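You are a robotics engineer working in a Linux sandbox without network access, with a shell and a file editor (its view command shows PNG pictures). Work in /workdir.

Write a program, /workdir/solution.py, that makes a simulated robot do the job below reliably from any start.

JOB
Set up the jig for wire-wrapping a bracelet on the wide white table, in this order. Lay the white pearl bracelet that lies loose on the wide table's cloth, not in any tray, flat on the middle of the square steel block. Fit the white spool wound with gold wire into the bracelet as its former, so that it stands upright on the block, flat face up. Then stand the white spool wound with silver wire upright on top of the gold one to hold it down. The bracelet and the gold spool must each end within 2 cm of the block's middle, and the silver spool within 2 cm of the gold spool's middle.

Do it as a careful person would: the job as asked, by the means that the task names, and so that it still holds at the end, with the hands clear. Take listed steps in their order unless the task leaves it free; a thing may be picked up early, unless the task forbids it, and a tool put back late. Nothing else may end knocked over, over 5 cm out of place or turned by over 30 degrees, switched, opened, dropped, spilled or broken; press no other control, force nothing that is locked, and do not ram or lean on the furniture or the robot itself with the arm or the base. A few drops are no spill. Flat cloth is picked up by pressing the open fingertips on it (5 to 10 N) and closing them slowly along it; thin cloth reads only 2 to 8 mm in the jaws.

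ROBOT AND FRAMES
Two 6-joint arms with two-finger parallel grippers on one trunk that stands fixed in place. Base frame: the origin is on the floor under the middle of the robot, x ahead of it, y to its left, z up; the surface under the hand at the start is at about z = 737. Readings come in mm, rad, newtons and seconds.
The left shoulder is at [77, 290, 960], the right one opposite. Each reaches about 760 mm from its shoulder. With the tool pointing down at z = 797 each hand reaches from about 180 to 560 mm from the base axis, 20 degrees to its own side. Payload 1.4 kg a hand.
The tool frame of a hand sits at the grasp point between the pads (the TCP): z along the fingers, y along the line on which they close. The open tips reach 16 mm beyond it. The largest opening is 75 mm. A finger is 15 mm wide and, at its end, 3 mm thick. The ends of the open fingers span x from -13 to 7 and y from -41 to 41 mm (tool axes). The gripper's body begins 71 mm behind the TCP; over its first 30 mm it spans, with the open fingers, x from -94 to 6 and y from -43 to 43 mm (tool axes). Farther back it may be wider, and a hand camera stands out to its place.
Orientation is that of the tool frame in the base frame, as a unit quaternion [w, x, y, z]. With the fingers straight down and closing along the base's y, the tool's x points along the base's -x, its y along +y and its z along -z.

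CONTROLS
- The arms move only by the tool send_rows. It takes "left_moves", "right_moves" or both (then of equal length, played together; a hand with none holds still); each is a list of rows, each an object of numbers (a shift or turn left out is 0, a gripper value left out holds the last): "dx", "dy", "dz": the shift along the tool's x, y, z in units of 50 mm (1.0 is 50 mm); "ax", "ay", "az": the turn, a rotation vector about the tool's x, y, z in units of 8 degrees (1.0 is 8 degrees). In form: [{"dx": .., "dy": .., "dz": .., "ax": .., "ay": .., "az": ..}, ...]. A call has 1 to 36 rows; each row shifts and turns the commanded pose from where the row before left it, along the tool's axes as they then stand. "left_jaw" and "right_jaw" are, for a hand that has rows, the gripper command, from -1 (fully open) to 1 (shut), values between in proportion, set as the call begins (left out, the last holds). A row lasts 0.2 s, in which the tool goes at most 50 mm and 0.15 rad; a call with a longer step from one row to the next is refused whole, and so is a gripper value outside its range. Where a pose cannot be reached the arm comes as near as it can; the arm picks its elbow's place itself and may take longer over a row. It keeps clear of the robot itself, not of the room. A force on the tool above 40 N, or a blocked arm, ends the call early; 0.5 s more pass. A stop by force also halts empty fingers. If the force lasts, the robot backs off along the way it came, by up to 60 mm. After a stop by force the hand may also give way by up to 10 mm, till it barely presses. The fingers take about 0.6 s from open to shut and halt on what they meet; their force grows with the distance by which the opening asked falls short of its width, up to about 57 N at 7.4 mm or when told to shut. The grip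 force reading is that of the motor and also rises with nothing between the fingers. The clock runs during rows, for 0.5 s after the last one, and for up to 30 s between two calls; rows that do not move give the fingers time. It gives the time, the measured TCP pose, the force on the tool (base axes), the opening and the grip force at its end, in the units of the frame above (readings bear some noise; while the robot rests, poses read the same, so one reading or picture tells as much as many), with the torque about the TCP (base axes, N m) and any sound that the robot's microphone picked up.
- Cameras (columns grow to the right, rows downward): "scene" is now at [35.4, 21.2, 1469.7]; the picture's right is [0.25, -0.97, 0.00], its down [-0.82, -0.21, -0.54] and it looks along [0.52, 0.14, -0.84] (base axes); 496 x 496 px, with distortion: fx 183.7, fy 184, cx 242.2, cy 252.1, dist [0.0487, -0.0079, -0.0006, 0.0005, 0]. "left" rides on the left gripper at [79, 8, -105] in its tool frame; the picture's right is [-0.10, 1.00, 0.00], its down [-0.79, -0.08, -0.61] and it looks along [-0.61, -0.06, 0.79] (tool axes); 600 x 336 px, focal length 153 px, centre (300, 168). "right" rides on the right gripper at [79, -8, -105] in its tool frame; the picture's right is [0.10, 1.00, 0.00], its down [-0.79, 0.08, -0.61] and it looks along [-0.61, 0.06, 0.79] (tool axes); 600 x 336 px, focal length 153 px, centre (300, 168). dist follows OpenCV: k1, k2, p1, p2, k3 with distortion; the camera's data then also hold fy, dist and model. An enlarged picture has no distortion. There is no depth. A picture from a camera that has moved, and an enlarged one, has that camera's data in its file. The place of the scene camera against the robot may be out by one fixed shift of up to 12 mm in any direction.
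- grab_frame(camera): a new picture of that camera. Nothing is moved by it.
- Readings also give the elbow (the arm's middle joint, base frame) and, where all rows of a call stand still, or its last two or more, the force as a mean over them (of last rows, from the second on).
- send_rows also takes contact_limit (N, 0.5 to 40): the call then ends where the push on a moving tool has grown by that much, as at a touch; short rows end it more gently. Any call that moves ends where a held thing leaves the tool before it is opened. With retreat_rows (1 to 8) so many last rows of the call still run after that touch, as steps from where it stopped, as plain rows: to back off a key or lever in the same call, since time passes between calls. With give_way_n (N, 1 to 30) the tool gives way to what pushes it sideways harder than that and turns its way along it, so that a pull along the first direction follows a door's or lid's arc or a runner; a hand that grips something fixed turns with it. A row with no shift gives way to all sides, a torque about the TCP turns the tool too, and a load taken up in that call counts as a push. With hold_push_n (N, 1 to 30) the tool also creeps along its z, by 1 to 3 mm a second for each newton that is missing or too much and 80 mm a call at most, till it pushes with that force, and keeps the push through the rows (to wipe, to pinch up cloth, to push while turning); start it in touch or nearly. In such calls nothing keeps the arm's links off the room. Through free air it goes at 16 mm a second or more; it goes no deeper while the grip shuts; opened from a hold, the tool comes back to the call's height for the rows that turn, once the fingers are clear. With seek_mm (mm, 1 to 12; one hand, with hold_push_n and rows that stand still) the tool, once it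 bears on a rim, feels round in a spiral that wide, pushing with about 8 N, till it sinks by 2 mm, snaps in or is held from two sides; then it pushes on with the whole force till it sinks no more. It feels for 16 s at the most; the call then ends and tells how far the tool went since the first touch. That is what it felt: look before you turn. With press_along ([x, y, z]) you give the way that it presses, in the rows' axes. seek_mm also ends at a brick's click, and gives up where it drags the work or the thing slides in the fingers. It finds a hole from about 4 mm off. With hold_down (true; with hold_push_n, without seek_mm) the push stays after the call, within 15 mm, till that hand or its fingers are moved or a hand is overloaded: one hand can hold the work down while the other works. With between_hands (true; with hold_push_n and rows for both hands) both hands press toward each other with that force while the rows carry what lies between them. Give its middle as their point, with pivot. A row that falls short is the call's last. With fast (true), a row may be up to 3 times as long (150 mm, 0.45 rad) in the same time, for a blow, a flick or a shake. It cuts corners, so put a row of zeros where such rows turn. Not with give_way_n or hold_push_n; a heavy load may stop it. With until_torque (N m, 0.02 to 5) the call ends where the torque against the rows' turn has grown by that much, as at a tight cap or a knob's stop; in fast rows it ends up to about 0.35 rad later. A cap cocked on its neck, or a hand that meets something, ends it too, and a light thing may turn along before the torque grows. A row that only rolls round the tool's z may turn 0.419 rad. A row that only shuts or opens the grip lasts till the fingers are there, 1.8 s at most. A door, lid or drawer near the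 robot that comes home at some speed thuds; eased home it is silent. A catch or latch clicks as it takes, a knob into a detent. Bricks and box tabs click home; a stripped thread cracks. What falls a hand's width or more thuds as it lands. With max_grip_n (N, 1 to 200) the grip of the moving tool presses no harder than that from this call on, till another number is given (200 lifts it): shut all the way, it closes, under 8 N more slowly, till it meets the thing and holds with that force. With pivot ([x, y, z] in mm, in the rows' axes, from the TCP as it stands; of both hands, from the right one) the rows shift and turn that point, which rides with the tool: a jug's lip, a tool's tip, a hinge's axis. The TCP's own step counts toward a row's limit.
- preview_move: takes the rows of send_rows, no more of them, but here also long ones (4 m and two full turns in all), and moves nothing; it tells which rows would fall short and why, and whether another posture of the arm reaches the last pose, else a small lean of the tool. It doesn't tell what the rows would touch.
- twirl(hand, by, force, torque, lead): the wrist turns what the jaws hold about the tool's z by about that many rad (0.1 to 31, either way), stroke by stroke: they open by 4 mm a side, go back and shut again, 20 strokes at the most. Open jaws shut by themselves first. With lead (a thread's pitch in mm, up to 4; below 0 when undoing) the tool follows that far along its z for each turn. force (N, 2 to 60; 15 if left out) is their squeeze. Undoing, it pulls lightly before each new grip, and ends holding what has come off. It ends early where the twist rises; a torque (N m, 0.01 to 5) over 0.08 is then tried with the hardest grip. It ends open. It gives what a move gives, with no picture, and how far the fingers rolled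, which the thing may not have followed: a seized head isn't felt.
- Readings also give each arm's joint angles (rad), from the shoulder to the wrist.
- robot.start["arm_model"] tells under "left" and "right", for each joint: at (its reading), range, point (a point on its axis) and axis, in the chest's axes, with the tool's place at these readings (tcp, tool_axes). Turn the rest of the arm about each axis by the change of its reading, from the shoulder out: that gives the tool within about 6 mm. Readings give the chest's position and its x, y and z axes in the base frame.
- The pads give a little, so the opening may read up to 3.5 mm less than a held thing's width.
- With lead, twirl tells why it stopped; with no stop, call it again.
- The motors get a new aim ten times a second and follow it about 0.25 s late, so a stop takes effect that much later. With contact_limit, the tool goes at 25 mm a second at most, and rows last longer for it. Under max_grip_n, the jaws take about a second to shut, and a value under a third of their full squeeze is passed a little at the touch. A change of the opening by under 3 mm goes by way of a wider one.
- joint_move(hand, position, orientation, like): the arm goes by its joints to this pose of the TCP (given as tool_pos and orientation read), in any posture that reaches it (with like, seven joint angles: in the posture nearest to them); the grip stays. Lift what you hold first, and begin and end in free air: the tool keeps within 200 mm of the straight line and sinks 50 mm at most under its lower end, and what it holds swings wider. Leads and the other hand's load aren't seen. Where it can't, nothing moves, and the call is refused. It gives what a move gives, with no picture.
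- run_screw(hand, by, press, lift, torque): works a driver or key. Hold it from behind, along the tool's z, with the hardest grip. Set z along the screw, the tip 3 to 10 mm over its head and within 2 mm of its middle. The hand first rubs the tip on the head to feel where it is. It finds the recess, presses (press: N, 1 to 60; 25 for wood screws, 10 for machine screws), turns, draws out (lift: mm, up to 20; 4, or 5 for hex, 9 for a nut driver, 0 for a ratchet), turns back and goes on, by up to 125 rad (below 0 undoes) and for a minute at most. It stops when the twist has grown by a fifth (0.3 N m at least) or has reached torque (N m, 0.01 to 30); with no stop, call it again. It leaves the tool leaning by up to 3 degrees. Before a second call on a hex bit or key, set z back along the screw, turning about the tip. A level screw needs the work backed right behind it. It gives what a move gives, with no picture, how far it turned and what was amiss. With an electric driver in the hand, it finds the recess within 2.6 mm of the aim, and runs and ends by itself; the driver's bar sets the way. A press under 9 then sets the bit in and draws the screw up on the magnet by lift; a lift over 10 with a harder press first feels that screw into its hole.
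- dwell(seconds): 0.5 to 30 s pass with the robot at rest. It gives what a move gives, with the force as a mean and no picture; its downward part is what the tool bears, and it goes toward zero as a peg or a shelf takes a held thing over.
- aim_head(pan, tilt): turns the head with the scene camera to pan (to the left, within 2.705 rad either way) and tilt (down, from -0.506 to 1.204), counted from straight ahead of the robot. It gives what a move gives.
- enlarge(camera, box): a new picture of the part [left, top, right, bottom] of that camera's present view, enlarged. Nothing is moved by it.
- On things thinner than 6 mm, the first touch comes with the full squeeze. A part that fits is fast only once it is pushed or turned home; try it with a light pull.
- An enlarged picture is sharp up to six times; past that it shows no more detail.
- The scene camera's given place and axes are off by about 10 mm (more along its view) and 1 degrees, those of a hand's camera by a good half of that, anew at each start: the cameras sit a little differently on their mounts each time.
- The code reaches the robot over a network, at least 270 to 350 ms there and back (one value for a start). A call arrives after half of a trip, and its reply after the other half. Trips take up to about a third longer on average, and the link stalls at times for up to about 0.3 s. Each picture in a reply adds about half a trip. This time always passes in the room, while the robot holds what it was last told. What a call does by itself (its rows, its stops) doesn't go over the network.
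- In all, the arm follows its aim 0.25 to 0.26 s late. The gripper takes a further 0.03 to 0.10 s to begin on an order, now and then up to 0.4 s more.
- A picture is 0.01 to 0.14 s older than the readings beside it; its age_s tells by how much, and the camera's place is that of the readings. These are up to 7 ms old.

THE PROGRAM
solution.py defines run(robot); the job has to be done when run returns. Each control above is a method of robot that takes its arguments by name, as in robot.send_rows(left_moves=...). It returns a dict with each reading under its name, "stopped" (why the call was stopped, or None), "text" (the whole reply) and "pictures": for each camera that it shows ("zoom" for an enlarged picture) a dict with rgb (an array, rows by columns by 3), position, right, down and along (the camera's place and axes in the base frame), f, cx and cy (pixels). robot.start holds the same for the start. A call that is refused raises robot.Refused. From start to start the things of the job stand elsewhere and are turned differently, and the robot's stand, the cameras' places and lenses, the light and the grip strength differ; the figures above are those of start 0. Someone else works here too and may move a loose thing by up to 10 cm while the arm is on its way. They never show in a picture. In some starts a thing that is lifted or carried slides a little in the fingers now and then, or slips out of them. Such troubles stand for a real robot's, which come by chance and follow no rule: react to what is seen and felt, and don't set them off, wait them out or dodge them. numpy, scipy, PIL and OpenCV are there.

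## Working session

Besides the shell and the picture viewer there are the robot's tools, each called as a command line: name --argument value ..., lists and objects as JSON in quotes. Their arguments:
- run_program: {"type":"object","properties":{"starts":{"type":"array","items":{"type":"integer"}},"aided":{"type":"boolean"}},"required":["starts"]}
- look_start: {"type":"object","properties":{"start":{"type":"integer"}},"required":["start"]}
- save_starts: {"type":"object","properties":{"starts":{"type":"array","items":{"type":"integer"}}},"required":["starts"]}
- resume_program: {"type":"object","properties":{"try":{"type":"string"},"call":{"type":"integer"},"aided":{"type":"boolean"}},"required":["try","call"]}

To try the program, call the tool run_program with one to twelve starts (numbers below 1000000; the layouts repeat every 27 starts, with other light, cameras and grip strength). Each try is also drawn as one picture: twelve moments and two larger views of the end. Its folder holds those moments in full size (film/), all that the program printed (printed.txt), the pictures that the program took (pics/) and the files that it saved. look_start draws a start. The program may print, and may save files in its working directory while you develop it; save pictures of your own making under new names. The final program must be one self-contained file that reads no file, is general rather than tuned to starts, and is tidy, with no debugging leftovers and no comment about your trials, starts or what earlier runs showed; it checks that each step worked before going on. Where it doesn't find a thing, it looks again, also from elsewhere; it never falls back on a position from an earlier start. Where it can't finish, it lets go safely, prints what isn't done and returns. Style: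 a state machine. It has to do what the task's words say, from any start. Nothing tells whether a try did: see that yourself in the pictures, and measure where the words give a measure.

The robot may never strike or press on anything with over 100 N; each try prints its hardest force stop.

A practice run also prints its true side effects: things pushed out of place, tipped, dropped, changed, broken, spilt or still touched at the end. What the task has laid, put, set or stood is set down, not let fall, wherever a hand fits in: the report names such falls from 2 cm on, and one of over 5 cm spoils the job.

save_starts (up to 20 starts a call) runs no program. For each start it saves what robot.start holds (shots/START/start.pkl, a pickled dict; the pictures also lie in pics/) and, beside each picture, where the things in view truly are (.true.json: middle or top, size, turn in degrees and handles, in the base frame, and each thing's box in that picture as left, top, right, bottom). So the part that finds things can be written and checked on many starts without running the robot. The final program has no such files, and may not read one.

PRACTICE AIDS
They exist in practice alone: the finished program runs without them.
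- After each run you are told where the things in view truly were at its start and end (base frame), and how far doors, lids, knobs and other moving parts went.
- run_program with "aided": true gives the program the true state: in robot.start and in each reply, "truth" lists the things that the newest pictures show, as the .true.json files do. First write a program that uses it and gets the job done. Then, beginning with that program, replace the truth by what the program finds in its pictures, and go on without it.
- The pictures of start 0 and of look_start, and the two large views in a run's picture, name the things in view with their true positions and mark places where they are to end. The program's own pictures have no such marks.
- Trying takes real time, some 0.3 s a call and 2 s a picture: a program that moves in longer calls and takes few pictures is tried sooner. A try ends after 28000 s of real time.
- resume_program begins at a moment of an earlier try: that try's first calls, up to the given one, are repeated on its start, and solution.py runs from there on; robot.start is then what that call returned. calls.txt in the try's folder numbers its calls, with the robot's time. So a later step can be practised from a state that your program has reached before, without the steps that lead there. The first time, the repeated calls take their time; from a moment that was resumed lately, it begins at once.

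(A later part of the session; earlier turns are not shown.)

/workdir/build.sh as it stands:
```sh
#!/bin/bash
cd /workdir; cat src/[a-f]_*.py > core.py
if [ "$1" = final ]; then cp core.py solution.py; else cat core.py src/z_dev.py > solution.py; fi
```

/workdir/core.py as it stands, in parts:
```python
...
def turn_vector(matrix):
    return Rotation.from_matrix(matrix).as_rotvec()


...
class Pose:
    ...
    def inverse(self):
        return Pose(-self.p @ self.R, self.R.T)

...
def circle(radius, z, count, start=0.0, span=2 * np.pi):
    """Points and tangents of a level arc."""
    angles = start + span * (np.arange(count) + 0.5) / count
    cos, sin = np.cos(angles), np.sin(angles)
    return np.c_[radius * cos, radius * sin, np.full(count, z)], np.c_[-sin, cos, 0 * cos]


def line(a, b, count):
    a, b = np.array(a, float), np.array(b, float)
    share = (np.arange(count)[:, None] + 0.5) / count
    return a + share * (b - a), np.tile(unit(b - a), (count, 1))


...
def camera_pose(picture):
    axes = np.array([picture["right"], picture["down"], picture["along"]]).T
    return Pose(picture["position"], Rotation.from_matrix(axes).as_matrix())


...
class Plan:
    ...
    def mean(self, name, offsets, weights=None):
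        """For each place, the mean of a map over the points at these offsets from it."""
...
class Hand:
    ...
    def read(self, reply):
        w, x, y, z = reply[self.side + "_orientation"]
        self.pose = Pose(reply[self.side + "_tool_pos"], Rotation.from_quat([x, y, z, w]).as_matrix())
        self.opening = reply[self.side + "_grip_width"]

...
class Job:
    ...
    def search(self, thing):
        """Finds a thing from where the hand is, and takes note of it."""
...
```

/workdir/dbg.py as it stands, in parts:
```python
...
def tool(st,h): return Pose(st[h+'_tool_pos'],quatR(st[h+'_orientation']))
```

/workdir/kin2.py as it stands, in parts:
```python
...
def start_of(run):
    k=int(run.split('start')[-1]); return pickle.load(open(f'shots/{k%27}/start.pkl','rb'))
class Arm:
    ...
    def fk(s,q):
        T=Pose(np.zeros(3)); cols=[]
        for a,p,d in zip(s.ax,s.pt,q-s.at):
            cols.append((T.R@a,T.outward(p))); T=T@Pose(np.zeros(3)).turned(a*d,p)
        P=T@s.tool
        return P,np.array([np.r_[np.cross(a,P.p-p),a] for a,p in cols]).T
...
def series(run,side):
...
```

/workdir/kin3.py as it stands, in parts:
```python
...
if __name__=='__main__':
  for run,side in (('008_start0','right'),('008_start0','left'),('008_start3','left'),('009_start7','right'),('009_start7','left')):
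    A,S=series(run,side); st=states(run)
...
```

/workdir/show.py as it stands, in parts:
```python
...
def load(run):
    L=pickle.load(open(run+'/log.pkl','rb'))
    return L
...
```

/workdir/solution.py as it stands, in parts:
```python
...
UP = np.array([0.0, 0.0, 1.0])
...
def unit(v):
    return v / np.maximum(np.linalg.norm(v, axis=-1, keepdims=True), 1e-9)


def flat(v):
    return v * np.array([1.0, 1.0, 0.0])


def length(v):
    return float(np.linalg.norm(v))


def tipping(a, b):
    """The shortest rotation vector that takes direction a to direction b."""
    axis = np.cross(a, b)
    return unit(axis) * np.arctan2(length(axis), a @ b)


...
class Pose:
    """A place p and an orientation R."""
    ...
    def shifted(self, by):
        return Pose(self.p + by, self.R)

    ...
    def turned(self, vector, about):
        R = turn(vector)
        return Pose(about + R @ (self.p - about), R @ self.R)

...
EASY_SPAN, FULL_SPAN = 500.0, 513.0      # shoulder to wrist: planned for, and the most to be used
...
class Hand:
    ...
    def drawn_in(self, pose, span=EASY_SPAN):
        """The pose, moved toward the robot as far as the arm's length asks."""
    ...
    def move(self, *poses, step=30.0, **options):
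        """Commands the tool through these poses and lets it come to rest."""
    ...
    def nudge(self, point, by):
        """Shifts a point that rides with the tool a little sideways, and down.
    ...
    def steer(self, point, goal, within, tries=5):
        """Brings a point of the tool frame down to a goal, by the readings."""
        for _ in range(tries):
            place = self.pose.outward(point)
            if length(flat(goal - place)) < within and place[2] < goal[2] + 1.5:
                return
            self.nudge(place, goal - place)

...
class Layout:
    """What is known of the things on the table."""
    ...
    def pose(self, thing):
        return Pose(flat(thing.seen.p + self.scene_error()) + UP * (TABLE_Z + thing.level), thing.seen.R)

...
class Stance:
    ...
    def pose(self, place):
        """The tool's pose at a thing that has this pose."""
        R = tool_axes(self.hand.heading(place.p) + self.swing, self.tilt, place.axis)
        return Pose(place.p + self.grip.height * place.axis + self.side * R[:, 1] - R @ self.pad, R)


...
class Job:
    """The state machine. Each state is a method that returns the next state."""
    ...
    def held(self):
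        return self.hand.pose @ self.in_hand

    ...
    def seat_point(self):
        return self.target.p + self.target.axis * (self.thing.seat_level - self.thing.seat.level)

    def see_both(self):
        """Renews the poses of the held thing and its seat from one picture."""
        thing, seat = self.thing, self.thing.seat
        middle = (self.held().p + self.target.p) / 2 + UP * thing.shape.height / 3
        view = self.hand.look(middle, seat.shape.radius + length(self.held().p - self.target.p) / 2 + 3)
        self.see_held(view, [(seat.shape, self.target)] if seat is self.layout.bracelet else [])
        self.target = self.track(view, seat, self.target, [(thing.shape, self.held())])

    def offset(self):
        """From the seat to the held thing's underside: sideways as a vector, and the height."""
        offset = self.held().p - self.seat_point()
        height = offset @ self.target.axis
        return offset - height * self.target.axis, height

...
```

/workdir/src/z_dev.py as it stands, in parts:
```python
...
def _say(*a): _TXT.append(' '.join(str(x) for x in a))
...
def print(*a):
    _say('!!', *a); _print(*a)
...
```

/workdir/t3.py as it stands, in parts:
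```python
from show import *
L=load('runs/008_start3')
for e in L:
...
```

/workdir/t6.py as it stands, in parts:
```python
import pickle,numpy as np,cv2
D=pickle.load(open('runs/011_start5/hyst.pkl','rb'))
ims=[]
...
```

View /workdir/v/m.png

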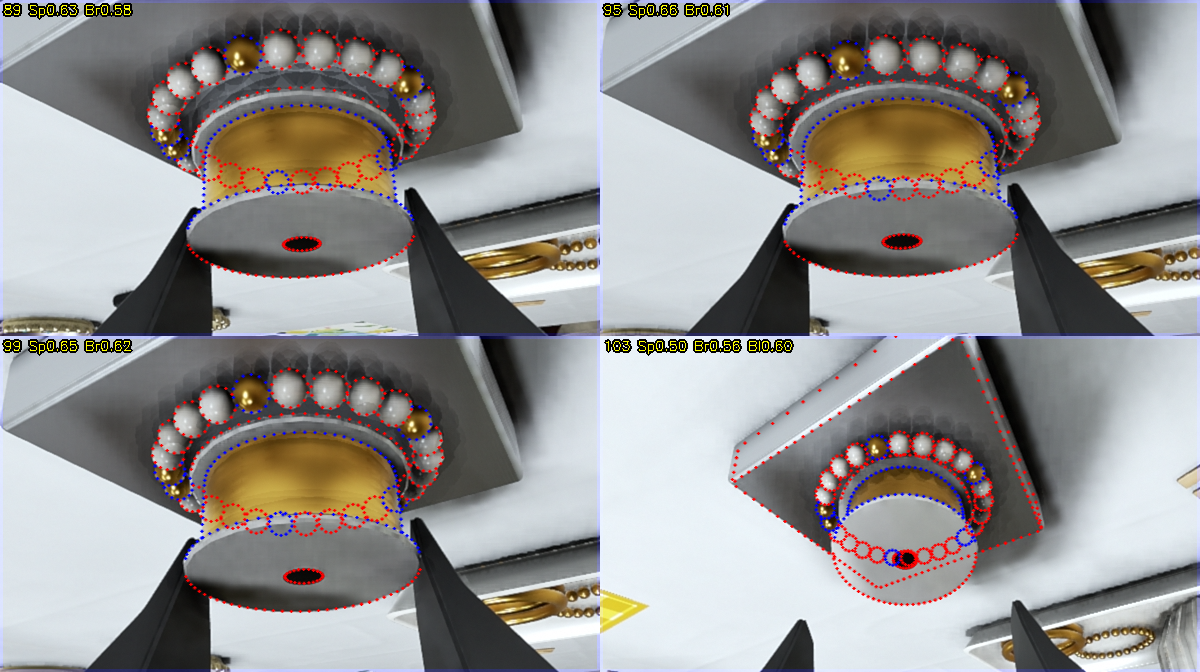

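```bash
cd /workdir; python3 - <<'E'
import re
for run in ('012_start0',):
    L=open(f'runs/{run}/trace.txt').read().split('\n')
    print([l for l in L if l.startswith('choose')][-1][:80])
    on=False
    for l in L:
        if '== align gold' in l: on=True
        if '== descend' in l: on=False
        if on and re.search('mv|INS|==|REL gold|OFFSET',l):
            l=re.sub(r'\s+',' ',l).replace('[ ','[').replace(' ]',']').replace('array','').strip()
            l=re.sub(r' t[\d.]+ p \[[^]]*\]','',l); l=re.sub(r' w .*','',l)
            print(l[:170])
E
```

```text
choose gold spool left tilt 22 swing 0 0.0 spot None [array([404.8, -77.9]), arr
== align gold spool
OFFSET [-3.2 -2.4] 15.4
127 mv l d [2.8 -0.6 -1.] lag [-3. 3.5 -7.8] F [2.3, -3.6, -1.0]
OFFSET [-1.1 -4.5] 14.6
129 mv l d [3.2 0.5 0.4] lag [-3.3 2. -7.7] F [1.5, -3.2, -1.4]
130 mv l d [1.7 1.3 -0.1] lag [-2.3 2.1 -7.7] F [2.7, -2.7, -1.5]
131 mv l d [-0.4 0.1 -0.4] lag [-1.6 2.4 -7.9] F [3.4, -3.4, -1.0]
OFFSET [3.7 -3.3] 14.9
133 mv l d [-0.8 0.6 -0.8] lag [-1.5 2.7 -6.6] F [-1.2, -1.0, -1.9]
OFFSET [2.7 -3.] 14.5
135 mv l d [1.5 -1.5 0.1] lag [0.5 0.8 1.1] F [0.5, -0.6, 0.5]
136 mv l d [-0.3 0.1 -2.3] lag [1.8 -0.8 6.4] F [0.7, -0.6, 0.9]
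== insert gold spool
OFFSET [4.8 -4.8] 13.2
INS [6.8 -0.2 13.2 10.1 6.3 0.3]
138 mv l d [-8.2 8. -9.2] lag [0. 1. 0.2] F [-1.8, 1.3, -0.4]
OFFSET [0.3 -0.3] 3.6
INS [0.4 -0. 3.6 1.6 4.3 5.5]
140 mv l d [-0.6 0.4 -0.3] lag [1.3 -0.9 1.3] F [0.1, -0.8, 0.3]
OFFSET [0.2 -0.2] 3.3
INS [0.3 -0. 3.3 1.2 4.4 5.9]
== release gold spool
142 mv l d [-0.1 -0. 0.3] lag [1.3 -1.3 1.5] F [1.2, -1.2, 1.1]
143 mv l d [-2.4 3.5 41.7] lag [-1.1 2.2 -8.3] F [0.2, 0.4, -2.3]
== inspect gold spool
REL gold spool [0.7 -1.5 -1.5] [7.1 0.9 19.1] 0.528123507661922
== align gold spool
OFFSET [4.8 -6.7] 18.1
165 mv l d [-4.5 5.4 -1.4] lag [-0.8 3. -8.3] F [3.9, -3.6, -2.4]
OFFSET [-0.2 -2.4] 17.1
167 mv l d [1.6 -0.3 0.5] lag [-2.1 2.7 -8.] F [5.8, -6.4, -1.9]
168 mv l d [0.2 0.1 -0.2] lag [-3. 2.6 -8.4] F [0.9, -0.6, -1.8]
169 mv l d [0.4 0.3 -0.1] lag [-3.5 2.8 -8.6] F [0.2, -0.5, -2.0]
OFFSET [1.1 -3.8] 18.1
171 mv l d [2.5 -0.3 0.1] lag [-2.4 1.4 -3.3] F [0.4, -1.1, -1.1]
172 mv l d [0.3 -0.2 -2.7] lag [-1.2 0. -0.8] F [1.4, -1.9, 0.4]
173 mv l d [-0.6 1.5 -0.8] lag [-0.4 -0. 0.9] F [1.8, -2.1, 0.3]
174 mv l d [-0.3 -0.2 -0.3] lag [0.1 -0.3 2.4] F [0.4, 0.6, -0.5]
OFFSET [3.8 -3.5] 15.1
176 mv l d [0.1 -0.5 -4.6] lag [1.3 -1.4 6.4] F [-0.1, 0.1, 1.5]
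177 mv l d [-0.6 0.4 -3.7] lag [2. -2.2 6.1] F [-1.2, -0.1, 0.4]
== insert gold spool
OFFSET [3.4 -4.1] 6.9
INS [5.3 0.4 6.9 3.9 6.2 -0.2]
179 mv l d [-1.6 1.5 -1.9] lag [5. -6.1 6.7] F [-3.2, 1.6, 2.3]
OFFSET [2.5 -3.2] 5.0
INS [4. 0.5 5. 1.7 6.7 -0.]
181 mv l d [0.1 1. -0.2] lag [9.3 -9.7 8.] F [2.0, -2.1, 1.7]
OFFSET [2.2 -2.8] 5.0
INS [3.6 0.4 5. 1.8 6.7 0.]
183 mv l d [-0.8 1.2 -0.] lag [12. -12.9 9.2] F [3.6, -3.4, 1.8]
OFFSET [1.7 -1.8] 5.0
INS [2.5 0.1 5. 1.8 6.5 0.4]
185 mv l d [-6.8 7.3 -3.5] lag [8.2 -9.2 7.1] F [0.0, -1.0, 0.3]
OFFSET [0.5 -1.] 1.1
INS [1.1 0.4 1.1 -0.6 3.6 9.9]
== release gold spool
187 mv l d [-4.8 5. -1.3] lag [3.7 -4.5 5.9] F [-2.3, 1.9, -0.1]
188 mv l d [-4.9 5. 41.4] lag [-1.2 0.5 -8.6] F [0.4, -0.4, -1.6]
== inspect gold spool
REL gold spool [0.3 0.5 -1.2] [12.4 8.5 11.6] 1.4811045186714322
== align gold spool
OFFSET [5.7 -5.3] 18.0
211 mv l d [-3.3 4.6 -0.6] lag [-1.1 2. -7.9] F [3.6, -4.1, -1.5]
OFFSET [3.5 -1.2] 18.2
213 mv l d [-0.6 -0.2 -0.3] lag [-0.9 3.2 -8.1] F [2.7, -3.5, -2.1]
214 mv l d [-0.6 -0.6 0.2] lag [-1.4 3.9 -8.1] F [1.6, -0.6, -1.9]
215 mv l d [1.3 -2.1 0.4] lag [-0.5 2.4 -7.9] F [4.8, -3.0, -1.4]
216 mv l d [-1.3 2.3 -0.4] lag [-1. 3.3 -7.9] F [1.7, -2.5, -2.3]
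OFFSET [3.3 -1.4] 18.4
218 mv l d [0.8 -2. -0.3] lag [0.5 2.5 -2.8] F [2.8, -2.5, -0.9]
219 mv l d [-1.6 1.5 -4.1] lag [0.3 3.3 -1.8] F [0.9, -0.9, -1.4]
OFFSET [3.3 -1.7] 14.2
221 mv l d [1.2 -3.1 -0.1] lag [2.3 1.1 5.2] F [0.8, -0.7, 0.9]
222 mv l d [-1.8 1.2 -6.3] lag [2.5 0.2 5.9] F [0.8, 1.4, 1.9]
== insert gold spool
OFFSET [3. -4.2] 8.1
INS [5.1 0.7 8.1 5. 6.5 -0.]
224 mv l d [-2.3 3.2 -3.2] lag [4.4 -2.4 5.3] F [1.0, -0.1, 1.9]
OFFSET [0.4 -1.2] 4.9
INS [1.1 0.5 4.9 2.2 5.7 -0.1]
226 mv l d [0.2 0.8 -0.5] lag [6.3 -4.7 7.2] F [0.1, -1.2, 2.0]
OFFSET [0.4 -1.3] 4.9
INS [1.2 0.6 4.9 2.1 5.7 -0.]
228 mv l d [-3.9 4.1 -2.9] lag [4.2 -3.8 6.6] F [-2.4, 2.5, 1.5]
OFFSET [-0.3 0.4] 2.6
INS [-0.5 -0.1 2.6 0.4 4.4 5.1]
== release gold spool
230 mv l d [-0.5 0.5 -0.2] lag [3.9 -3.7 6.5] F [-2.4, 2.0, 1.3]
231 mv l d [-4. 5.2 43.1] lag [-0.1 1.5 -6.9] F [-0.1, -0.7, -2.3]
== inspect gold spool
REL gold spool [0. 1.5 -1.5] [14.4 17.1 21.3] 2.3694842562450527
== align gold spool
OFFSET [4.8 -8.9] 28.9
255 mv l d [-2.6 7.4 -0.6] lag [-1. 2.5 -7.2] F [3.9, -3.7, -3.2]
OFFSET [2.4 -3.4] 29.2
257 mv l d [2.2 -2.1 -1.5] lag [0.9 0.1 1.8] F [1.3, -0.9, 0.0]
258 mv l d [-1.8 1.6 -6.3] lag [1.2 -0.5 4.4] F [-1.1, -0.6, 1.4]
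259 mv l d [0.7 -0.1 -2.] lag [2.3 -1.3 5.] F [-0.3, 0.0, 2.4]
260 mv l d [-0.5 -0.4 -0.2] lag [2.9 -2.5 5.3] F [-1.9, 0.9, 1.7]
OFFSET [4.1 -7.9] 10.5
262 mv l d [-0.5 2.9 -0.5] lag [3.4 -4.8 6.4] F [-1.6, 0.5, 1.5]
263 mv l d [0.1 0.8 -0.3] lag [3.8 -6. 6.5] F [-3.7, 2.6, 1.1]
264 mv l d [0.1 0.1 0.] lag [4.2 -7.1 6.8] F [-2.2, 0.3, 2.1]
265 mv l d [0.4 0.9 -0.2] lag [5. -7.4 6.9] F [-2.4, 1.0, 1.9]
OFFSET [2.9 -4.7] 7.9
267 mv l d [0.2 0.4 -0.1] lag [5. -8.8 8.3] F [-0.4, -1.4, 1.2]
268 mv l d [0.2 0.3 -0.1] lag [5.2 -9.7 9.4] F [0.4, -3.0, 3.7]
== insert gold spool
OFFSET [2.9 -4.5] 7.7
INS [5.3 1.1 7.7 7.5 0.5 -0.1]
270 mv l d [0.2 1.5 -0.5] lag [9.8 -14.2 12.4] F [-0.8, -1.9, 3.4]
OFFSET [3. -3.7] 7.7
INS [4.7 0.5 7.7 7.6 0.3 -0.1]
272 mv l d [-0.2 0.8 -0.4] lag [14.2 -18.8 15.3] F [1.2, -3.2, 3.8]
OFFSET [3.1 -3.3] 7.3
INS [4.5 0.1 7.3 6.6 1.3 0.1]
274 mv l d [-1. 2.2 -0.8] lag [18. -21.5 17.3] F [1.6, -2.6, 3.5]
OFFSET [2.7 -2.2] 7.2
INS [3.4 -0.4 7.2 6.8 0.8 0.8]
276 mv l d [-8.8 10.5 -5.7] lag [13.4 -14.6 14.2] F [-1.6, 0.3, 2.9]
== recover gold spool
```

```bash
cd /workdir; cat kin2.py | head -70
```

```text
from show import *
def start_of(run):
    k=int(run.split('start')[-1]); return pickle.load(open(f'shots/{k%27}/start.pkl','rb'))
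class Arm:
    def __init__(s,st,side):
        m=st['arm_model'][side]; k=[0,1,3,4,5,6]; c=np.array(st['chest position'])
        s.at=np.array(m['at'])[k]; s.pt=np.array(m['point'])[k]+c; s.ax=unit(np.array(m['axis'])[k]); s.k=k
        s.tool=Pose(np.array(m['tcp'])+c,Rotation.from_matrix(np.array(m['tool_axes']).T).as_matrix())
    def fk(s,q):
        T=Pose(np.zeros(3)); cols=[]
        for a,p,d in zip(s.ax,s.pt,q-s.at):
            cols.append((T.R@a,T.outward(p))); T=T@Pose(np.zeros(3)).turned(a*d,p)
        P=T@s.tool
        return P,np.array([np.r_[np.cross(a,P.p-p),a] for a,p in cols]).T
    def ik(s,P,q):
        for _ in range(6):
            Q,J=s.fk(q); q=q+np.linalg.solve(J,np.r_[P.p-Q.p,turn_vector(P.R@Q.R.T)])
        return q
def series(run,side):
    L=load('runs/'+run); st=start_of(run); A=Arm(st,side); cmd=tool(st,side); out=[]
    for e in L:
        if e['call']=='send_rows' and side+'_moves' in e['args']:
            for r in e['args'][side+'_moves']:
                cmd=cmd@Pose(50*np.array([r.get(k,0) for k in('dx','dy','dz')]),turn(np.radians(8*np.array([r.get(k,0) for k in('ax','ay','az')]))))
            P=tool(e['r'],side); qr=np.array(e['r'][side+'_joint angles'])[A.k]
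            if e['r']['stopped']: cmd=P
            out.append(dict(n=e['n'],P=P,cmd=cmd,qr=qr,q=A.ik(P,qr),qc=A.ik(cmd,qr),fk=A.fk(qr)[0],r=e['r']))
    return A,out
if __name__=='__main__':
    A,S=series('010_start0','left')
    print({k:v for k,v in S[20]['r'].items() if k.startswith('left')})
    np.set_printoptions(precision=1,suppress=True,linewidth=170)
    print('fk-p',np.array([s['fk'].p-s['P'].p for s in S])[::15].T)
    print('q-qr',1000*np.array([s['q']-s['qr'] for s in S]).std(0))
    for a,b in zip(S,S[1:]):
        if 76<=b['n']<=118: print(b['n'],'dq',1000*(b['q']-a['q']),'lag',1000*(b['qc']-b['q']))
```

```bash
cd /workdir; cat > kin4.py <<'E'
from kin2 import *
import glob,os
import matplotlib; matplotlib.use('Agg'); import matplotlib.pyplot as plt
fig,ax=plt.subplots(2,3,figsize=(15,9)); ax=ax.ravel()
for run in ['008_start3','009_start7','010_start0','010_start3','011_start5','012_start0','012_start3']:
  for side in ('left','right'):
    try: A,S=series(run,side)
    except Exception as e: print(run,e); continue
    if len(S)<10: continue
    D=np.array([np.r_[b['q']-a['q'],b['qc']-b['q']] for a,b in zip(S,S[1:]) if not b['r']['stopped']])*1000
    for j in range(6): ax[j].plot(np.arcsinh(D[:,j]/5),D[:,6+j],'.',ms=4,label=run+side[0])
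for j in range(6):
    t=np.array([-300,-100,-30,-10,-3,0,3,10,30,100,300]); ax[j].set_xticks(np.arcsinh(t/5)); ax[j].set_xticklabels(t); ax[j].set_ylim(-30,30); ax[j].grid(); ax[j].set_title(f'joint {j+1}: lag vs dq (mrad)')
ax[0].legend(fontsize=7); plt.tight_layout(); plt.savefig('v/m.png',dpi=90)
E
python3 kin4.py
```

```text
Traceback (most recent call last):
  File "/workdir/kin4.py", line 3, in <module>
    import matplotlib; matplotlib.use('Agg'); import matplotlib.pyplot as plt
    ^^^^^^^^^^^^^^^^^
ModuleNotFoundError: No module named 'matplotlib'
```

```bash
cd /workdir; cat > plot.py <<'E'
import numpy as np,cv2
COL=[(200,0,0),(0,0,220),(0,150,0),(0,160,220),(180,0,180),(160,160,0),(0,0,0),(120,120,120),(255,128,0),(0,90,160)]*4
def panel(sets,xl,yl,title,xt=None,yt=None,size=(420,320),lines=False):
    w,h=size; im=np.full((h,w,3),255,np.uint8)
    X=lambda x:int(30+(x-xl[0])/(xl[1]-xl[0])*(w-35)); Y=lambda y:int(h-18-(y-yl[0])/(yl[1]-yl[0])*(h-36))
    for v,l in (xt or [(v,f'{v:g}') for v in np.linspace(*xl,7)]): cv2.line(im,(X(v),18),(X(v),h-18),(215,215,215)); cv2.putText(im,l,(X(v)-10,h-5),0,.35,(0,0,0))
    for v,l in (yt or [(v,f'{v:.3g}') for v in np.linspace(*yl,7)]): cv2.line(im,(30,Y(v)),(w-5,Y(v)),(215,215,215)); cv2.putText(im,l,(1,Y(v)+3),0,.35,(0,0,0))
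    for k,(x,y) in enumerate(sets):
        P=[(X(a),Y(b)) for a,b in zip(x,y) if np.isfinite(a+b)]
        for p in P: cv2.circle(im,p,2,COL[k],-1)
        if lines:
            for p,q in zip(P,P[1:]): cv2.line(im,p,q,COL[k])
    cv2.putText(im,title,(30,12),0,.45,(0,0,0)); return im
def save(ims,cols,f='v/m.png'):
    while len(ims)%cols: ims.append(np.full_like(ims[0],255))
    cv2.imwrite(f,np.vstack([np.hstack(ims[i:i+cols]) for i in range(0,len(ims),cols)]))
E
cat > kin4.py <<'E'
from kin2 import *
from plot import *
DD=[]
for run in ['008_start3','009_start7','010_start0','010_start3','011_start5','012_start0','012_start3']:
  for side in ('left','right'):
    try: A,S=series(run,side)
    except Exception as e: print(run,e); continue
    if len(S)<10: continue
    DD.append(np.array([np.r_[b['q']-a['q'],b['qc']-b['q']] for a,b in zip(S,S[1:]) if not b['r']['stopped']])*1000); print(run,side,len(S))
t=[-300,-100,-30,-10,-3,0,3,10,30,100,300]
save([panel([(np.arcsinh(D[:,j]/5),D[:,6+j]) for D in DD],(-5.5,5.5),(-30,30),f'joint {j+1} lag vs dq',xt=[(np.arcsinh(v/5),str(v)) for v in t]) for j in range(6)],3)
E
python3 kin4.py
```

```text
008_start3 left 105
009_start7 [Errno 2] No such file or directory: 'runs/009_start7/log.pkl'
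009_start7 [Errno 2] No such file or directory: 'runs/009_start7/log.pkl'
010_start0 left 166
010_start0 right 23
010_start3 left 92
011_start5 left 68
011_start5 right 69
012_start0 left 128
012_start0 right 31
012_start3 left 157
```

View /workdir/v/m.png

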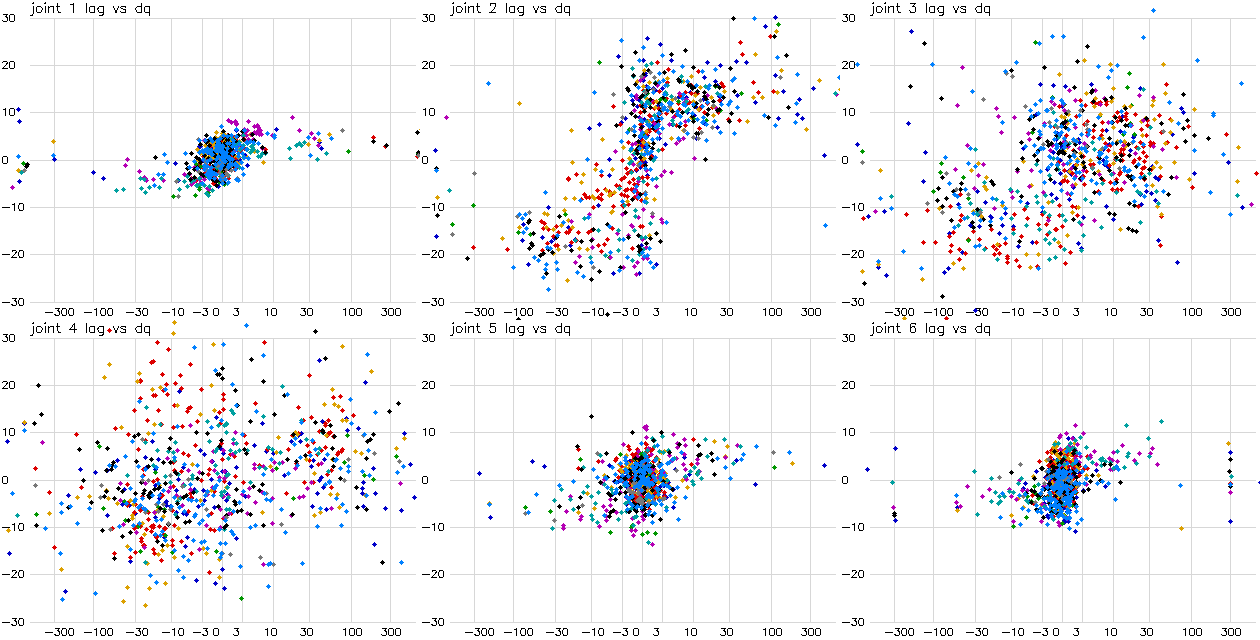

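```bash
cd /workdir; cat > kin5.py <<'E'
from kin2 import *
np.set_printoptions(precision=2,suppress=True,linewidth=170)
for run,side in [('012_start0','left'),('012_start3','left'),('011_start5','right')]:
    L=load('runs/'+run); st=start_of(run); A=Arm(st,side)
    mount=tool(st,side).inverse()@camera_pose(st['pictures'][side])
    last=None; D=[];E=[];F=[]; Q=[]
    for e in L:
        if e['call']=='send_rows' and side+'_moves' in e['args']: last=e
        if e['call']=='enlarge' and e['args']['camera']==side and last:
            P=camera_pose(e['r']['pictures']['zoom'])@mount.inverse(); T=tool(last['r'],side)
            d=T.inverse()@P; D.append(np.r_[d.p,1000*turn_vector(d.R)])
            q=np.array(last['r'][side+'_joint angles'])[A.k]
            d=A.fk(q)[0].inverse()@P; F.append(np.r_[d.p,1000*turn_vector(d.R)])
            if side+'_tool_pos' in e['r']:
                d=tool(e['r'],side).inverse()@P; E.append(np.r_[d.p,1000*turn_vector(d.R)])
            keys=list(e['r'].keys()); last=None
    print(run,keys); print('pic vs reply',np.mean(D,0),np.std(D,0)); print('pic vs fk',np.mean(F,0),np.std(F,0))
    if E: print('pic vs own',np.mean(E,0),np.std(E,0))
print(L[10]['r']['text'][:900])
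E
python3 kin5.py
```

```text
012_start0 ['stopped', 'text', '3.23 times; it has an f, cx and cy of its own', 'pictures']
pic vs reply [-0.26 -0.07 -0.07 -1.76  0.11 -1.06] [0.22 0.2  0.17 0.74 0.94 0.84]
pic vs fk [-0.44 -0.06 -0.06 -1.66  0.05 -1.  ] [0.43 0.35 0.26 0.67 1.1  0.69]
012_start3 ['stopped', 'text', '2.45 times; it has an f, cx and cy of its own', 'pictures']
pic vs reply [-0.67 -0.29 -0.18 -0.59  0.65  0.34] [0.4  0.53 0.29 1.12 1.42 1.16]
pic vs fk [-0.7  -0.5  -0.17 -0.52  0.47  0.37] [0.58 0.68 0.37 1.1  1.56 1.19]
011_start5 ['stopped', 'text', '2.45 times; it has an f, cx and cy of its own', 'pictures']
pic vs reply nan nan
pic vs fk nan nan
t: 18.6
left_tool_pos: [430.9, -36.0, 876.7]
left_orientation: [0.132, 0.346, 0.928, -0.039]
left_force: [-2.4, 3.2, -0.6]
left_torque: [-0.01, 0.04, -0.04]
left_grip_width: 74.7
left_gripper_force: 0.3
left_joint angles: [0.744, 0.892, 0.0, 0.944, 1.031, 1.599, 0.024]
left_elbow: [228.3, 149.5, 1123.7]
right_tool_pos: [328.3, -401.7, 1000.0]
right_orientation: [0.002, 0.0, 1.0, -0.002]
right_force: [-3.5, 0.3, -1.4]
right_torque: [-0.04, -0.06, 0.02]
right_grip_width: 74.9
right_gripper_force: 0.0
right_joint angles: [-0.312, 0.215, 0.0, 1.508, 1.415, 1.574, -0.312]
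right_elbow: [132.5, -323.0, 1219.9]
left joints allow a turn about the tool's z of: [2.094, -2.094]
chest position: [-0.2, -0.1, 960.2]
chest axes: [[1.0, 0.0, 0.0], [0.0, 1.0, 0.0], [0.0, 0.0, 1.0]]
head pan, tilt: [0.309, 0.974]
numpy/_core/fromnumeric.py:3860: RuntimeWarning: Mean of empty slice.
  return _methods._mean(a, axis=axis, dtype=dtype,
numpy/_core/_methods.py:144: RuntimeWarning: invalid value encountered in scalar divide
  ret = ret.dtype.type(ret / rcount)
numpy/_core/_methods.py:222: RuntimeWarning: Degrees of freedom <= 0 for slice
  ret = _var(a, axis=axis, dtype=dtype, out=out, ddof=ddof,
numpy/_core/_methods.py:180: RuntimeWarning: invalid value encountered in divide
  arrmean = um.true_divide(arrmean, div, out=arrmean,
numpy/_core/_methods.py:214: RuntimeWarning: invalid value encountered in scalar divide
  ret = ret.dtype.type(ret / rcount)
```

```bash
cd /workdir; cat > kin6.py <<'E'
from kin2 import *
np.set_printoptions(precision=0,suppress=True,linewidth=170)
run,side,a0,b0=sys.argv[1],sys.argv[2],int(sys.argv[3]),int(sys.argv[4])
A,S=series(run,side)
f=lambda v:' '.join(f'{x:4.0f}' for x in v)
for a,b in zip(S,S[1:]):
    if a0<=b['n']<=b0: print(b['n'],'dcmd',f(1000*(b['qc']-a['qc'])),'| dq',f(1000*(b['qr']-a['qr'])),'| lag',f(1000*(b['qc']-b['q'])), '| T',np.round(100*np.array(b['r'][side+'_torque'])))
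E
python3 kin6.py 012_start0 left 160 231; echo; python3 kin6.py 012_start3 left 76 102
```

```text
161 dcmd    8  -56  129 -142   -9   -4 | dq    3  -56  107 -127   -9    0 | lag    4  -18    5   -0   -3   -1 | T [2. 1. 1.]
165 dcmd   -6  -45   87  -71   -9   -2 | dq   -2  -40   80  -56   -3   -2 | lag    1  -24   14  -17   -7   -3 | T [1. 3. 4.]
167 dcmd   -4    0   -0   -9   -2   -4 | dq   -3   -7   16  -24   -6   -3 | lag    0  -15   -4   -1   -3   -3 | T [10.  4.  5.]
168 dcmd   -2    0   -0   -2   -1   -2 | dq    0    0   -2    0    0    0 | lag   -2  -17    1   -7   -5   -5 | T [ 4. -1.  2.]
169 dcmd   -2    0   -0   -2   -1   -1 | dq   -2    0    0    1    0   -2 | lag   -3  -18    1  -10   -5   -4 | T [-2.  3.  3.]
171 dcmd   -4    8    8  -17   -2   -3 | dq   -3    0    0  -10   -1   -4 | lag   -3   -8    5  -14   -6   -5 | T [3. 5. 2.]
172 dcmd   -0    8    7   -8   -0   -0 | dq    0    0   14  -21    1    0 | lag   -3   -1   -0   -3   -6   -5 | T [ 4. -1.  4.]
173 dcmd   -0    3    3    3   -0   -0 | dq    0    0    2    3    0    0 | lag   -2    3   -1   -2   -6   -4 | T [3. 2. 4.]
174 dcmd    1    3    2   -2    0    1 | dq    0    0    0    0    0    0 | lag   -2    3    4   -7   -5   -4 | T [3. 3. 1.]
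176 dcmd    1   13   10  -18    0    1 | dq    1    5   10  -19    0    0 | lag   -2   13    1   -2   -5   -3 | T [5. 1. 1.]
177 dcmd    0    5    4   -1    0    0 | dq   -1    9    0   -2   -1    0 | lag   -1    8    9   -7   -4   -2 | T [2. 0. 2.]
179 dcmd   -1   -4   14   13   -0   -1 | dq    1    0    7   -1    0    0 | lag   -3    5   13   10   -4   -1 | T [ -6. -10.  -1.]
181 dcmd   -1   -1    4   20   -0   -1 | dq   -3    0    0    1   -6   -1 | lag   -0    3   20   26   -0   -2 | T [  0. -10.   6.]
183 dcmd   -1    0    1   21   -0   -1 | dq    0   -2    4    2    2   -4 | lag   -1    7   13   50   -0   -1 | T [ -9. -16.   1.]
185 dcmd   -0    1    1   17   -0   -0 | dq    0    0    5   32    0   -2 | lag   -2    7   10   31   -1    1 | T [ 1. -7.  2.]
187 dcmd   -0   -0    0   -0   -0   -0 | dq    0    0   -2   28    0    0 | lag   -2    7   10    5   -2    1 | T [-7. -8.  1.]
188 dcmd    0  -84  -90  174    0    0 | dq   -2  -61  -73  169    0    2 | lag   -1  -18   -4    9   -1   -2 | T [-4. -3. -3.]
191 dcmd   11   34   16  -89   21   14 | dq    9   -2   12  -86   21   16 | lag    2   20   -3    8    1   -1 | T [ 1.  2. -4.]
193 dcmd   -2   22  -43   46   -8   -7 | dq   -2   30  -29   42   -7   -5 | lag    1   10  -13   10   -3   -3 | T [-4. -3.  1.]
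194 dcmd    3   28   32  -65    1    3 | dq    2   33    1  -40    0    0 | lag    3    8   14  -12   -1   -1 | T [4. 1. 0.]
195 dcmd    2    8    8   -1    1    2 | dq    2    9   18  -12    2    0 | lag    4    6    7   -5   -0    3 | T [ 1. -1. -1.]
197 dcmd    0   12   10  -24    0    0 | dq    0   12    1  -14    0    1 | lag    4    5   15  -13   -1    1 | T [5. 2. 2.]
198 dcmd    1    3    2   -2    0    1 | dq    1    0    2   -4    0    0 | lag    5   10   12   -9    0    2 | T [ 9.  2. -1.]
200 dcmd   -1   16   11  -23   -0   -1 | dq    0   12   16  -29    0    0 | lag    3   14    7   -3   -1    0 | T [ 3. -1. -5.]
202 dcmd    0    0   -0    0    0    0 | dq    0    0    3    0    0    2 | lag    3   12    7   -5   -2   -0 | T [3. 1. 0.]
204 dcmd    0  -38  -30   68    0    0 | dq   -1   -1  -19   61    0   -2 | lag    5  -23   -5    3   -0    2 | T [-3. -1. -1.]
205 dcmd   -0  -29  -34   63    0   -0 | dq    0  -32  -29   59    0    0 | lag    4  -20  -10    7   -1    1 | T [-2. -4. -2.]
207 dcmd  -11  -35   95 -118   -1    0 | dq   -7  -38   82 -110   -2    0 | lag   -1  -19    7   -5    1    3 | T [ 7. 11.  4.]
211 dcmd   -3  -43   82  -70   -8    0 | dq   -6  -42   82  -68   -9    0 | lag    1  -20    4   -3    0    2 | T [5. 4. 3.]
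213 dcmd    4   -0    0   -3    1    3 | dq    2    0    0    0    0    0 | lag    4  -19    3   -6    2    6 | T [3. 4. 3.]
214 dcmd    2    0   -0   -3    1    2 | dq    2    0    0    0    0    0 | lag    4  -19    4  -10    2    6 | T [2. 2. 0.]
215 dcmd    0    0   -0   -3    0    0 | dq    2   -2    5  -16    0    5 | lag    3  -18    2   -1    0   -0 | T [ 3.  1. -2.]
216 dcmd   -1    0   -0    7   -0   -1 | dq   -2   -2    3    7    0    0 | lag    4  -16   -2   -1    2    0 | T [ 2. -1.  0.]
218 dcmd    3    9    8  -19    1    3 | dq    2    0    2  -14    0    0 | lag    5   -7    3   -6    3    3 | T [ 4.  1. -4.]
219 dcmd    1    8    7   -8    0    1 | dq    0    0   19  -17    0    0 | lag    6    1  -10    4    3    4 | T [ 3.  2. -1.]
221 dcmd    3   13   10  -23    1    3 | dq    3    0    4  -17    0    4 | lag    6   13   -2   -2    4    5 | T [ 3.  6. -4.]
222 dcmd   -0   12    8   -7   -0   -0 | dq    2   11    9  -13    0    0 | lag    5   16   -5    4    4    6 | T [ 5. 12. -3.]
224 dcmd   -2   -3   11   13   -1   -2 | dq   -2    2    5    6    0   -2 | lag    4   10    0   12    3    4 | T [-6.  0.  0.]
226 dcmd   -1    3    2    9   -0   -1 | dq    0    0    0    1    0    0 | lag    3   13    1   22    3    4 | T [-1. -1. -2.]
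228 dcmd   -1    2    1   10   -1   -1 | dq    0    1    7   13    0    0 | lag    1   15   -3   18    2    2 | T [-4. -5. -1.]
230 dcmd   -0   -0    0   -0    0   -0 | dq    0    0    0    1    0    0 | lag    1   14   -2   16    2    2 | T [ -7. -10.   0.]
231 dcmd   -0  -90  -90  180    0   -0 | dq   -2  -64  -86  187    0   -2 | lag    3  -13   -6   10    3    4 | T [ 0. -2. -2.]

78 dcmd   10  -53  119 -100    6    6 | dq   10  -46  126 -100    4    5 | lag    5  -25   21  -24    3    0 | T [-2. -9.  1.]
80 dcmd   -3   -0    0  -14   -2   -2 | dq    0   -3   -7  -12    1   -1 | lag    2  -19   25  -22   -3   -2 | T [1. 4. 3.]
81 dcmd   -0    0    0    6   -0   -0 | dq    0    0    0    0   -1    1 | lag    2  -20   26  -18   -1   -3 | T [ 5. -3.  0.]
82 dcmd   -1   -0    0    4   -1   -1 | dq    2    0    0    9    1    0 | lag   -1  -20   26  -22   -4   -4 | T [ 4.  2. -6.]
83 dcmd   -3   -0    0   -5   -2   -2 | dq   -4    0   10   -9   -1   -1 | lag   -1  -22   17  -19   -4   -4 | T [-2. -9.  0.]
85 dcmd   -4    2    5  -14   -2   -3 | dq   -3   -4   18  -26   -4    0 | lag   -0  -17    4   -6   -2   -9 | T [ 1. -3.  4.]
87 dcmd   -2    5   11  -14   -1   -2 | dq   -2    0   14  -12   -2   -6 | lag    0   -9   -4   -5   -0   -3 | T [ 0.  0. -1.]
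88 dcmd    1    2    3   -9    0    0 | dq    0    0    0   -2    0    0 | lag   -1   -7    0  -13   -1   -4 | T [3. 7. 2.]
90 dcmd    1   -2    6   20    1    1 | dq    0    2   -5   19    0    0 | lag    1  -13   19  -18   -0   -4 | T [-3. -1. -1.]
92 dcmd    2    2    3   10    1    1 | dq    4   -9   21  -12    0    0 | lag   -1    0   -5   10   -1   -2 | T [ 7.  1. -7.]
94 dcmd    1    2    3    7    0    1 | dq   -2   -2    0   12    0    0 | lag    2    1    2    1    2    0 | T [9. 3. 0.]
96 dcmd    1    2    3    7    0    1 | dq    2    0   -2    5    2    0 | lag    1    3    7    1   -2   -1 | T [2. 1. 0.]
98 dcmd    1    2    3    6    0    1 | dq   -4   -7   16   -8    0    0 | lag    4   14   -9   19   -1    0 | T [ 3. -7.  3.]
100 dcmd    1    2    3    5    0    0 | dq    4    4  -13   21    0    0 | lag    3   12    8    3   -0   -0 | T [ -2. -11.  -1.]
101 dcmd   -0   -0    0   -0   -0   -0 | dq   -2    0    7   -7    0    0 | lag    3   14   -0   11   -0    2 | T [ 1.  3. -3.]
102 dcmd    0  -37 -162  199    0    0 | dq    0  -14 -136  193    0    0 | lag    3  -12  -23   14   -1    1 | T [ -1. -10.  -4.]
```

```bash
cd /workdir; cat >> src/z_dev.py <<'E'
def _truth():
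    e = [e for e in _LOG if e['call'] == 'enlarge'][-1]; T = e['r'].get('truth')
    if not T: return None
    T = T['things'] if isinstance(T, dict) else T
    ring = [t for t in T if t['name'] == 'pearl bracelet']; sp = [t for t in T if t['name'] == 'wire spool']
    if not ring or not sp: return None
    r = np.array(ring[0]['centre']); s = min(sp, key=lambda t: length(np.array(t['centre']) - r))
    return r, np.array(s['centre']), s['tilt'], ring[0]['tilt']
def _rel(s, tag='INS'):
    inward = s.hand.inward(s.target.p); side = np.cross(UP, inward); aside, above = s.offset()
    lean = s.held().axis - s.target.axis; lag = s.hand.pose.p - s.hand.command.p
    txt = f"  {tag} out {-aside @ inward:.1f} lat {aside @ side:.1f} h {above:.1f} lean {np.degrees(lean @ inward):.1f} {np.degrees(lean @ side):.1f} lag {-lag @ inward:.0f} {lag @ side:.0f} {lag[2]:.0f} ring {-(s.target.p - s.hand.shoulder) @ inward:.1f}"
    t = _truth()
    if t:
        d = t[1] - 13 * unit(UP + flat(lean)) - t[0] + 4 * UP
        txt += f" | T {-d @ inward:.1f} {d @ side:.1f} {d[2]:.0f} tilt {t[2]} {t[3]} r {t[0][0]:.0f},{t[0][1]:.0f}"
    _say(txt)
E
./build.sh; cat >> solution.py <<'E'

def _probe(self):
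    hand, thing = self.hand, self.thing
    if thing.name != 'gold spool': return _align(self)
    for out, lat in ((0, 0), (-2, 0), (2, 0), (-3.5, 0), (0, 2.2), (3.5, 0)):
        _say('== PROBE', out, lat)
        self.see_both()
        inward = hand.inward(self.target.p); beyond = -out * inward + lat * np.cross(UP, inward)
        lean = tipping(self.held().axis, self.target.axis)
        hand.move(hand.drawn_in(hand.command.turned(lean, self.held().p).shifted(beyond - self.offset()[0] + UP * max(0, 24 - self.offset()[1])), FULL_SPAN - 3), step=10.0)
        for height in (20.0, 15.0, 11.0, 11.0):
            self.see_both()
            hand.steer(self.in_hand.p, self.seat_point() + beyond + height * hand.up, 0.7, tries=3)
        for i in range(9):
            self.see_both(); _rel(self)
            aside, above = self.offset()
            if above < 2 or hand.pose.p[2] - hand.command.p[2] > 14: break
            hand.nudge(self.held().p, (beyond - aside) * (above > 9.5) - 3 * UP)
        hand.move(Pose(hand.pose.p, hand.pose.R).shifted(UP * 30), step=10.0)
    return None
_align = Job.align
Job.align = _probe
_init = Layout.__init__
def _i(self): _init(self); self.gold.dip = 0.0
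Layout.__init__ = _i
E
echo ok
```

```text
ok
```

run_program --starts '[0,3]' --aided true

```text
start 0: the program ran to its end; ended at 260 s after 228 calls; force stops 0; side effects: wire spool is still touched; picture: runs/013_start0/film.png
truly, at the start (base frame, mm): pearl bracelet middle [538.0, -46.0, 749.0], turned 20.0 degrees; steel bench block middle [409.0, -75.0, 755.0], turned 164.0 degrees; wire spool middle [604.0, 93.0, 758.0], turned -98.0 degrees; wire spool middle [364.0, 41.0, 758.0], turned 161.0 degrees; silicone mat middle [510.0, 311.0, 746.0], turned 7.0 degrees; lemon napkin middle [510.0, 311.0, 745.0], its own corners [[384.0, 164.0, 745.0], [629.0, 158.0, 745.0], [636.0, 458.0, 745.0], [391.0, 464.0, 745.0]], 100% lying open; silicone mat middle [500.0, -410.0, 746.0], turned -1.0 degrees; gingham napkin middle [500.0, -410.0, 745.0], its own corners [[374.0, -557.0, 745.0], [619.0, -563.0, 745.0], [626.0, -263.0, 745.0], [381.0, -257.0, 745.0]], 100% lying open
truly, at the end (base frame, mm): pearl bracelet middle [403.0, -70.0, 769.0], turned 11.0 degrees; steel bench block middle [409.0, -75.0, 755.0], turned 164.0 degrees; wire spool middle [404.0, -72.0, 803.0], turned -123.0 degrees; wire spool middle [364.0, 41.0, 758.0], turned 161.0 degrees; silicone mat middle [500.0, -410.0, 746.0], turned -1.0 degrees; gingham napkin middle [500.0, -410.0, 745.0], its own corners [[374.0, -557.0, 745.0], [619.0, -563.0, 745.0], [626.0, -263.0, 745.0], [381.0, -257.0, 745.0]], 100% lying open; stirring stick middle [697.0, 113.0, 746.0], turned 25.0 degrees; stirring stick middle [712.0, 120.0, 746.0], turned 25.0 degrees; resin bottle cap middle [507.0, -685.0, 806.0], turned -17.0 degrees; silicone mat middle [510.0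, 311.0, 746.0], turned 7.0 degrees; lemon napkin middle [510.0, 311.0, 745.0], its own corners [[384.0, 164.0, 745.0], [629.0, 158.0, 745.0], [636.0, 458.0, 745.0], [391.0, 464.0, 745.0]], 100% lying open; small resin bottle middle [507.0, -685.0, 770.0], turned -17.0 degrees; ultraviolet torch button middle [564.0, -737.0, 838.0], slid to -0.0 (shut 0.0, open 2.0); stirring stick middle [681.0, -501.0, 746.0], turned 13.0 degrees
truly, parts that move: ultraviolet torch button slides from 0 (shut) to 2 (open) mm: -0 at the start, -0 to -0 on the way, -0 at the end; jet lighter trigger slides from 0 (shut) to 2 (open) mm: -0 at the start, -0 to -0 on the way, -0 at the end

start 3: the program ran to its end; ended at 294 s after 256 calls; force stops 0; side effects: wire spool is still touched; picture: runs/013_start3/film.png
truly, at the start (base frame, mm): pearl bracelet middle [452.0, -118.0, 749.0], turned -126.0 degrees; steel bench block middle [586.0, 6.0, 755.0], turned 176.0 degrees; wire spool middle [461.0, 125.0, 758.0], turned 70.0 degrees; wire spool middle [411.0, 6.0, 758.0], turned -142.0 degrees; silicone mat middle [450.0, -360.0, 746.0], turned -1.0 degrees; gingham napkin middle [450.0, -360.0, 745.0], its own corners [[324.0, -507.0, 745.0], [569.0, -513.0, 745.0], [576.0, -213.0, 745.0], [331.0, -207.0, 745.0]], 100% lying open; silicone mat middle [460.0, 361.0, 746.0], turned 7.0 degrees; lemon napkin middle [460.0, 361.0, 745.0], its own corners [[334.0, 214.0, 745.0], [579.0, 208.0, 745.0], [586.0, 508.0, 745.0], [341.0, 514.0, 745.0]], 100% lying open; stirring stick middle [647.0, 163.0, 746.0], turned 25.0 degrees; stirring stick middle [662.0, 170.0, 746.0], turned 25.0 degrees
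truly, at the end (base frame, mm): pearl bracelet middle [597.0, 2.0, 769.0], turned -115.0 degrees; steel bench block middle [586.0, 6.0, 755.0], turned 176.0 degrees; wire spool middle [597.0, 1.0, 793.0], turned 76.0 degrees; wire spool middle [411.0, 6.0, 758.0], turned -142.0 degrees; stirring stick middle [647.0, 163.0, 746.0], turned 25.0 degrees; stirring stick middle [662.0, 170.0, 746.0], turned 25.0 degrees; bangle middle [811.0, 1.0, 762.0], turned 37.0 degrees; bangle middle [811.0, 1.0, 754.0], turned 56.0 degrees; ribbed vase middle [839.0, 139.0, 807.0], turned 0.0 degrees; bead bracelet middle [869.0, 54.0, 754.0], turned 30.0 degrees; silicone mat middle [450.0, -360.0, 746.0], turned -1.0 degrees; gingham napkin middle [450.0, -360.0, 745.0], its own corners [[324.0, -507.0, 745.0], [569.0, -513.0, 745.0], [576.0, -213.0, 745.0], [331.0, -207.0, 745.0]], 100% lying open; long china tray middle [839.0, 159.0, 756.0], turned 0.0 degrees; boxwood posy middle [834.0, 154.0, 880.0], turned 0.0 degrees; resin bottle cap middle [457.0, -635.0, 806.0], turned -17.0 degrees; jet lighter middle [778.0, -286.0, 799.0], turned 93.0 degrees
truly, parts that move: ultraviolet torch button slides from 0 (shut) to 2 (open) mm: -0 at the start, -0 to -0 on the way, -0 at the end; jet lighter trigger slides from 0 (shut) to 2 (open) mm: -0 at the start, -0 to -0 on the way, -0 at the end
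```

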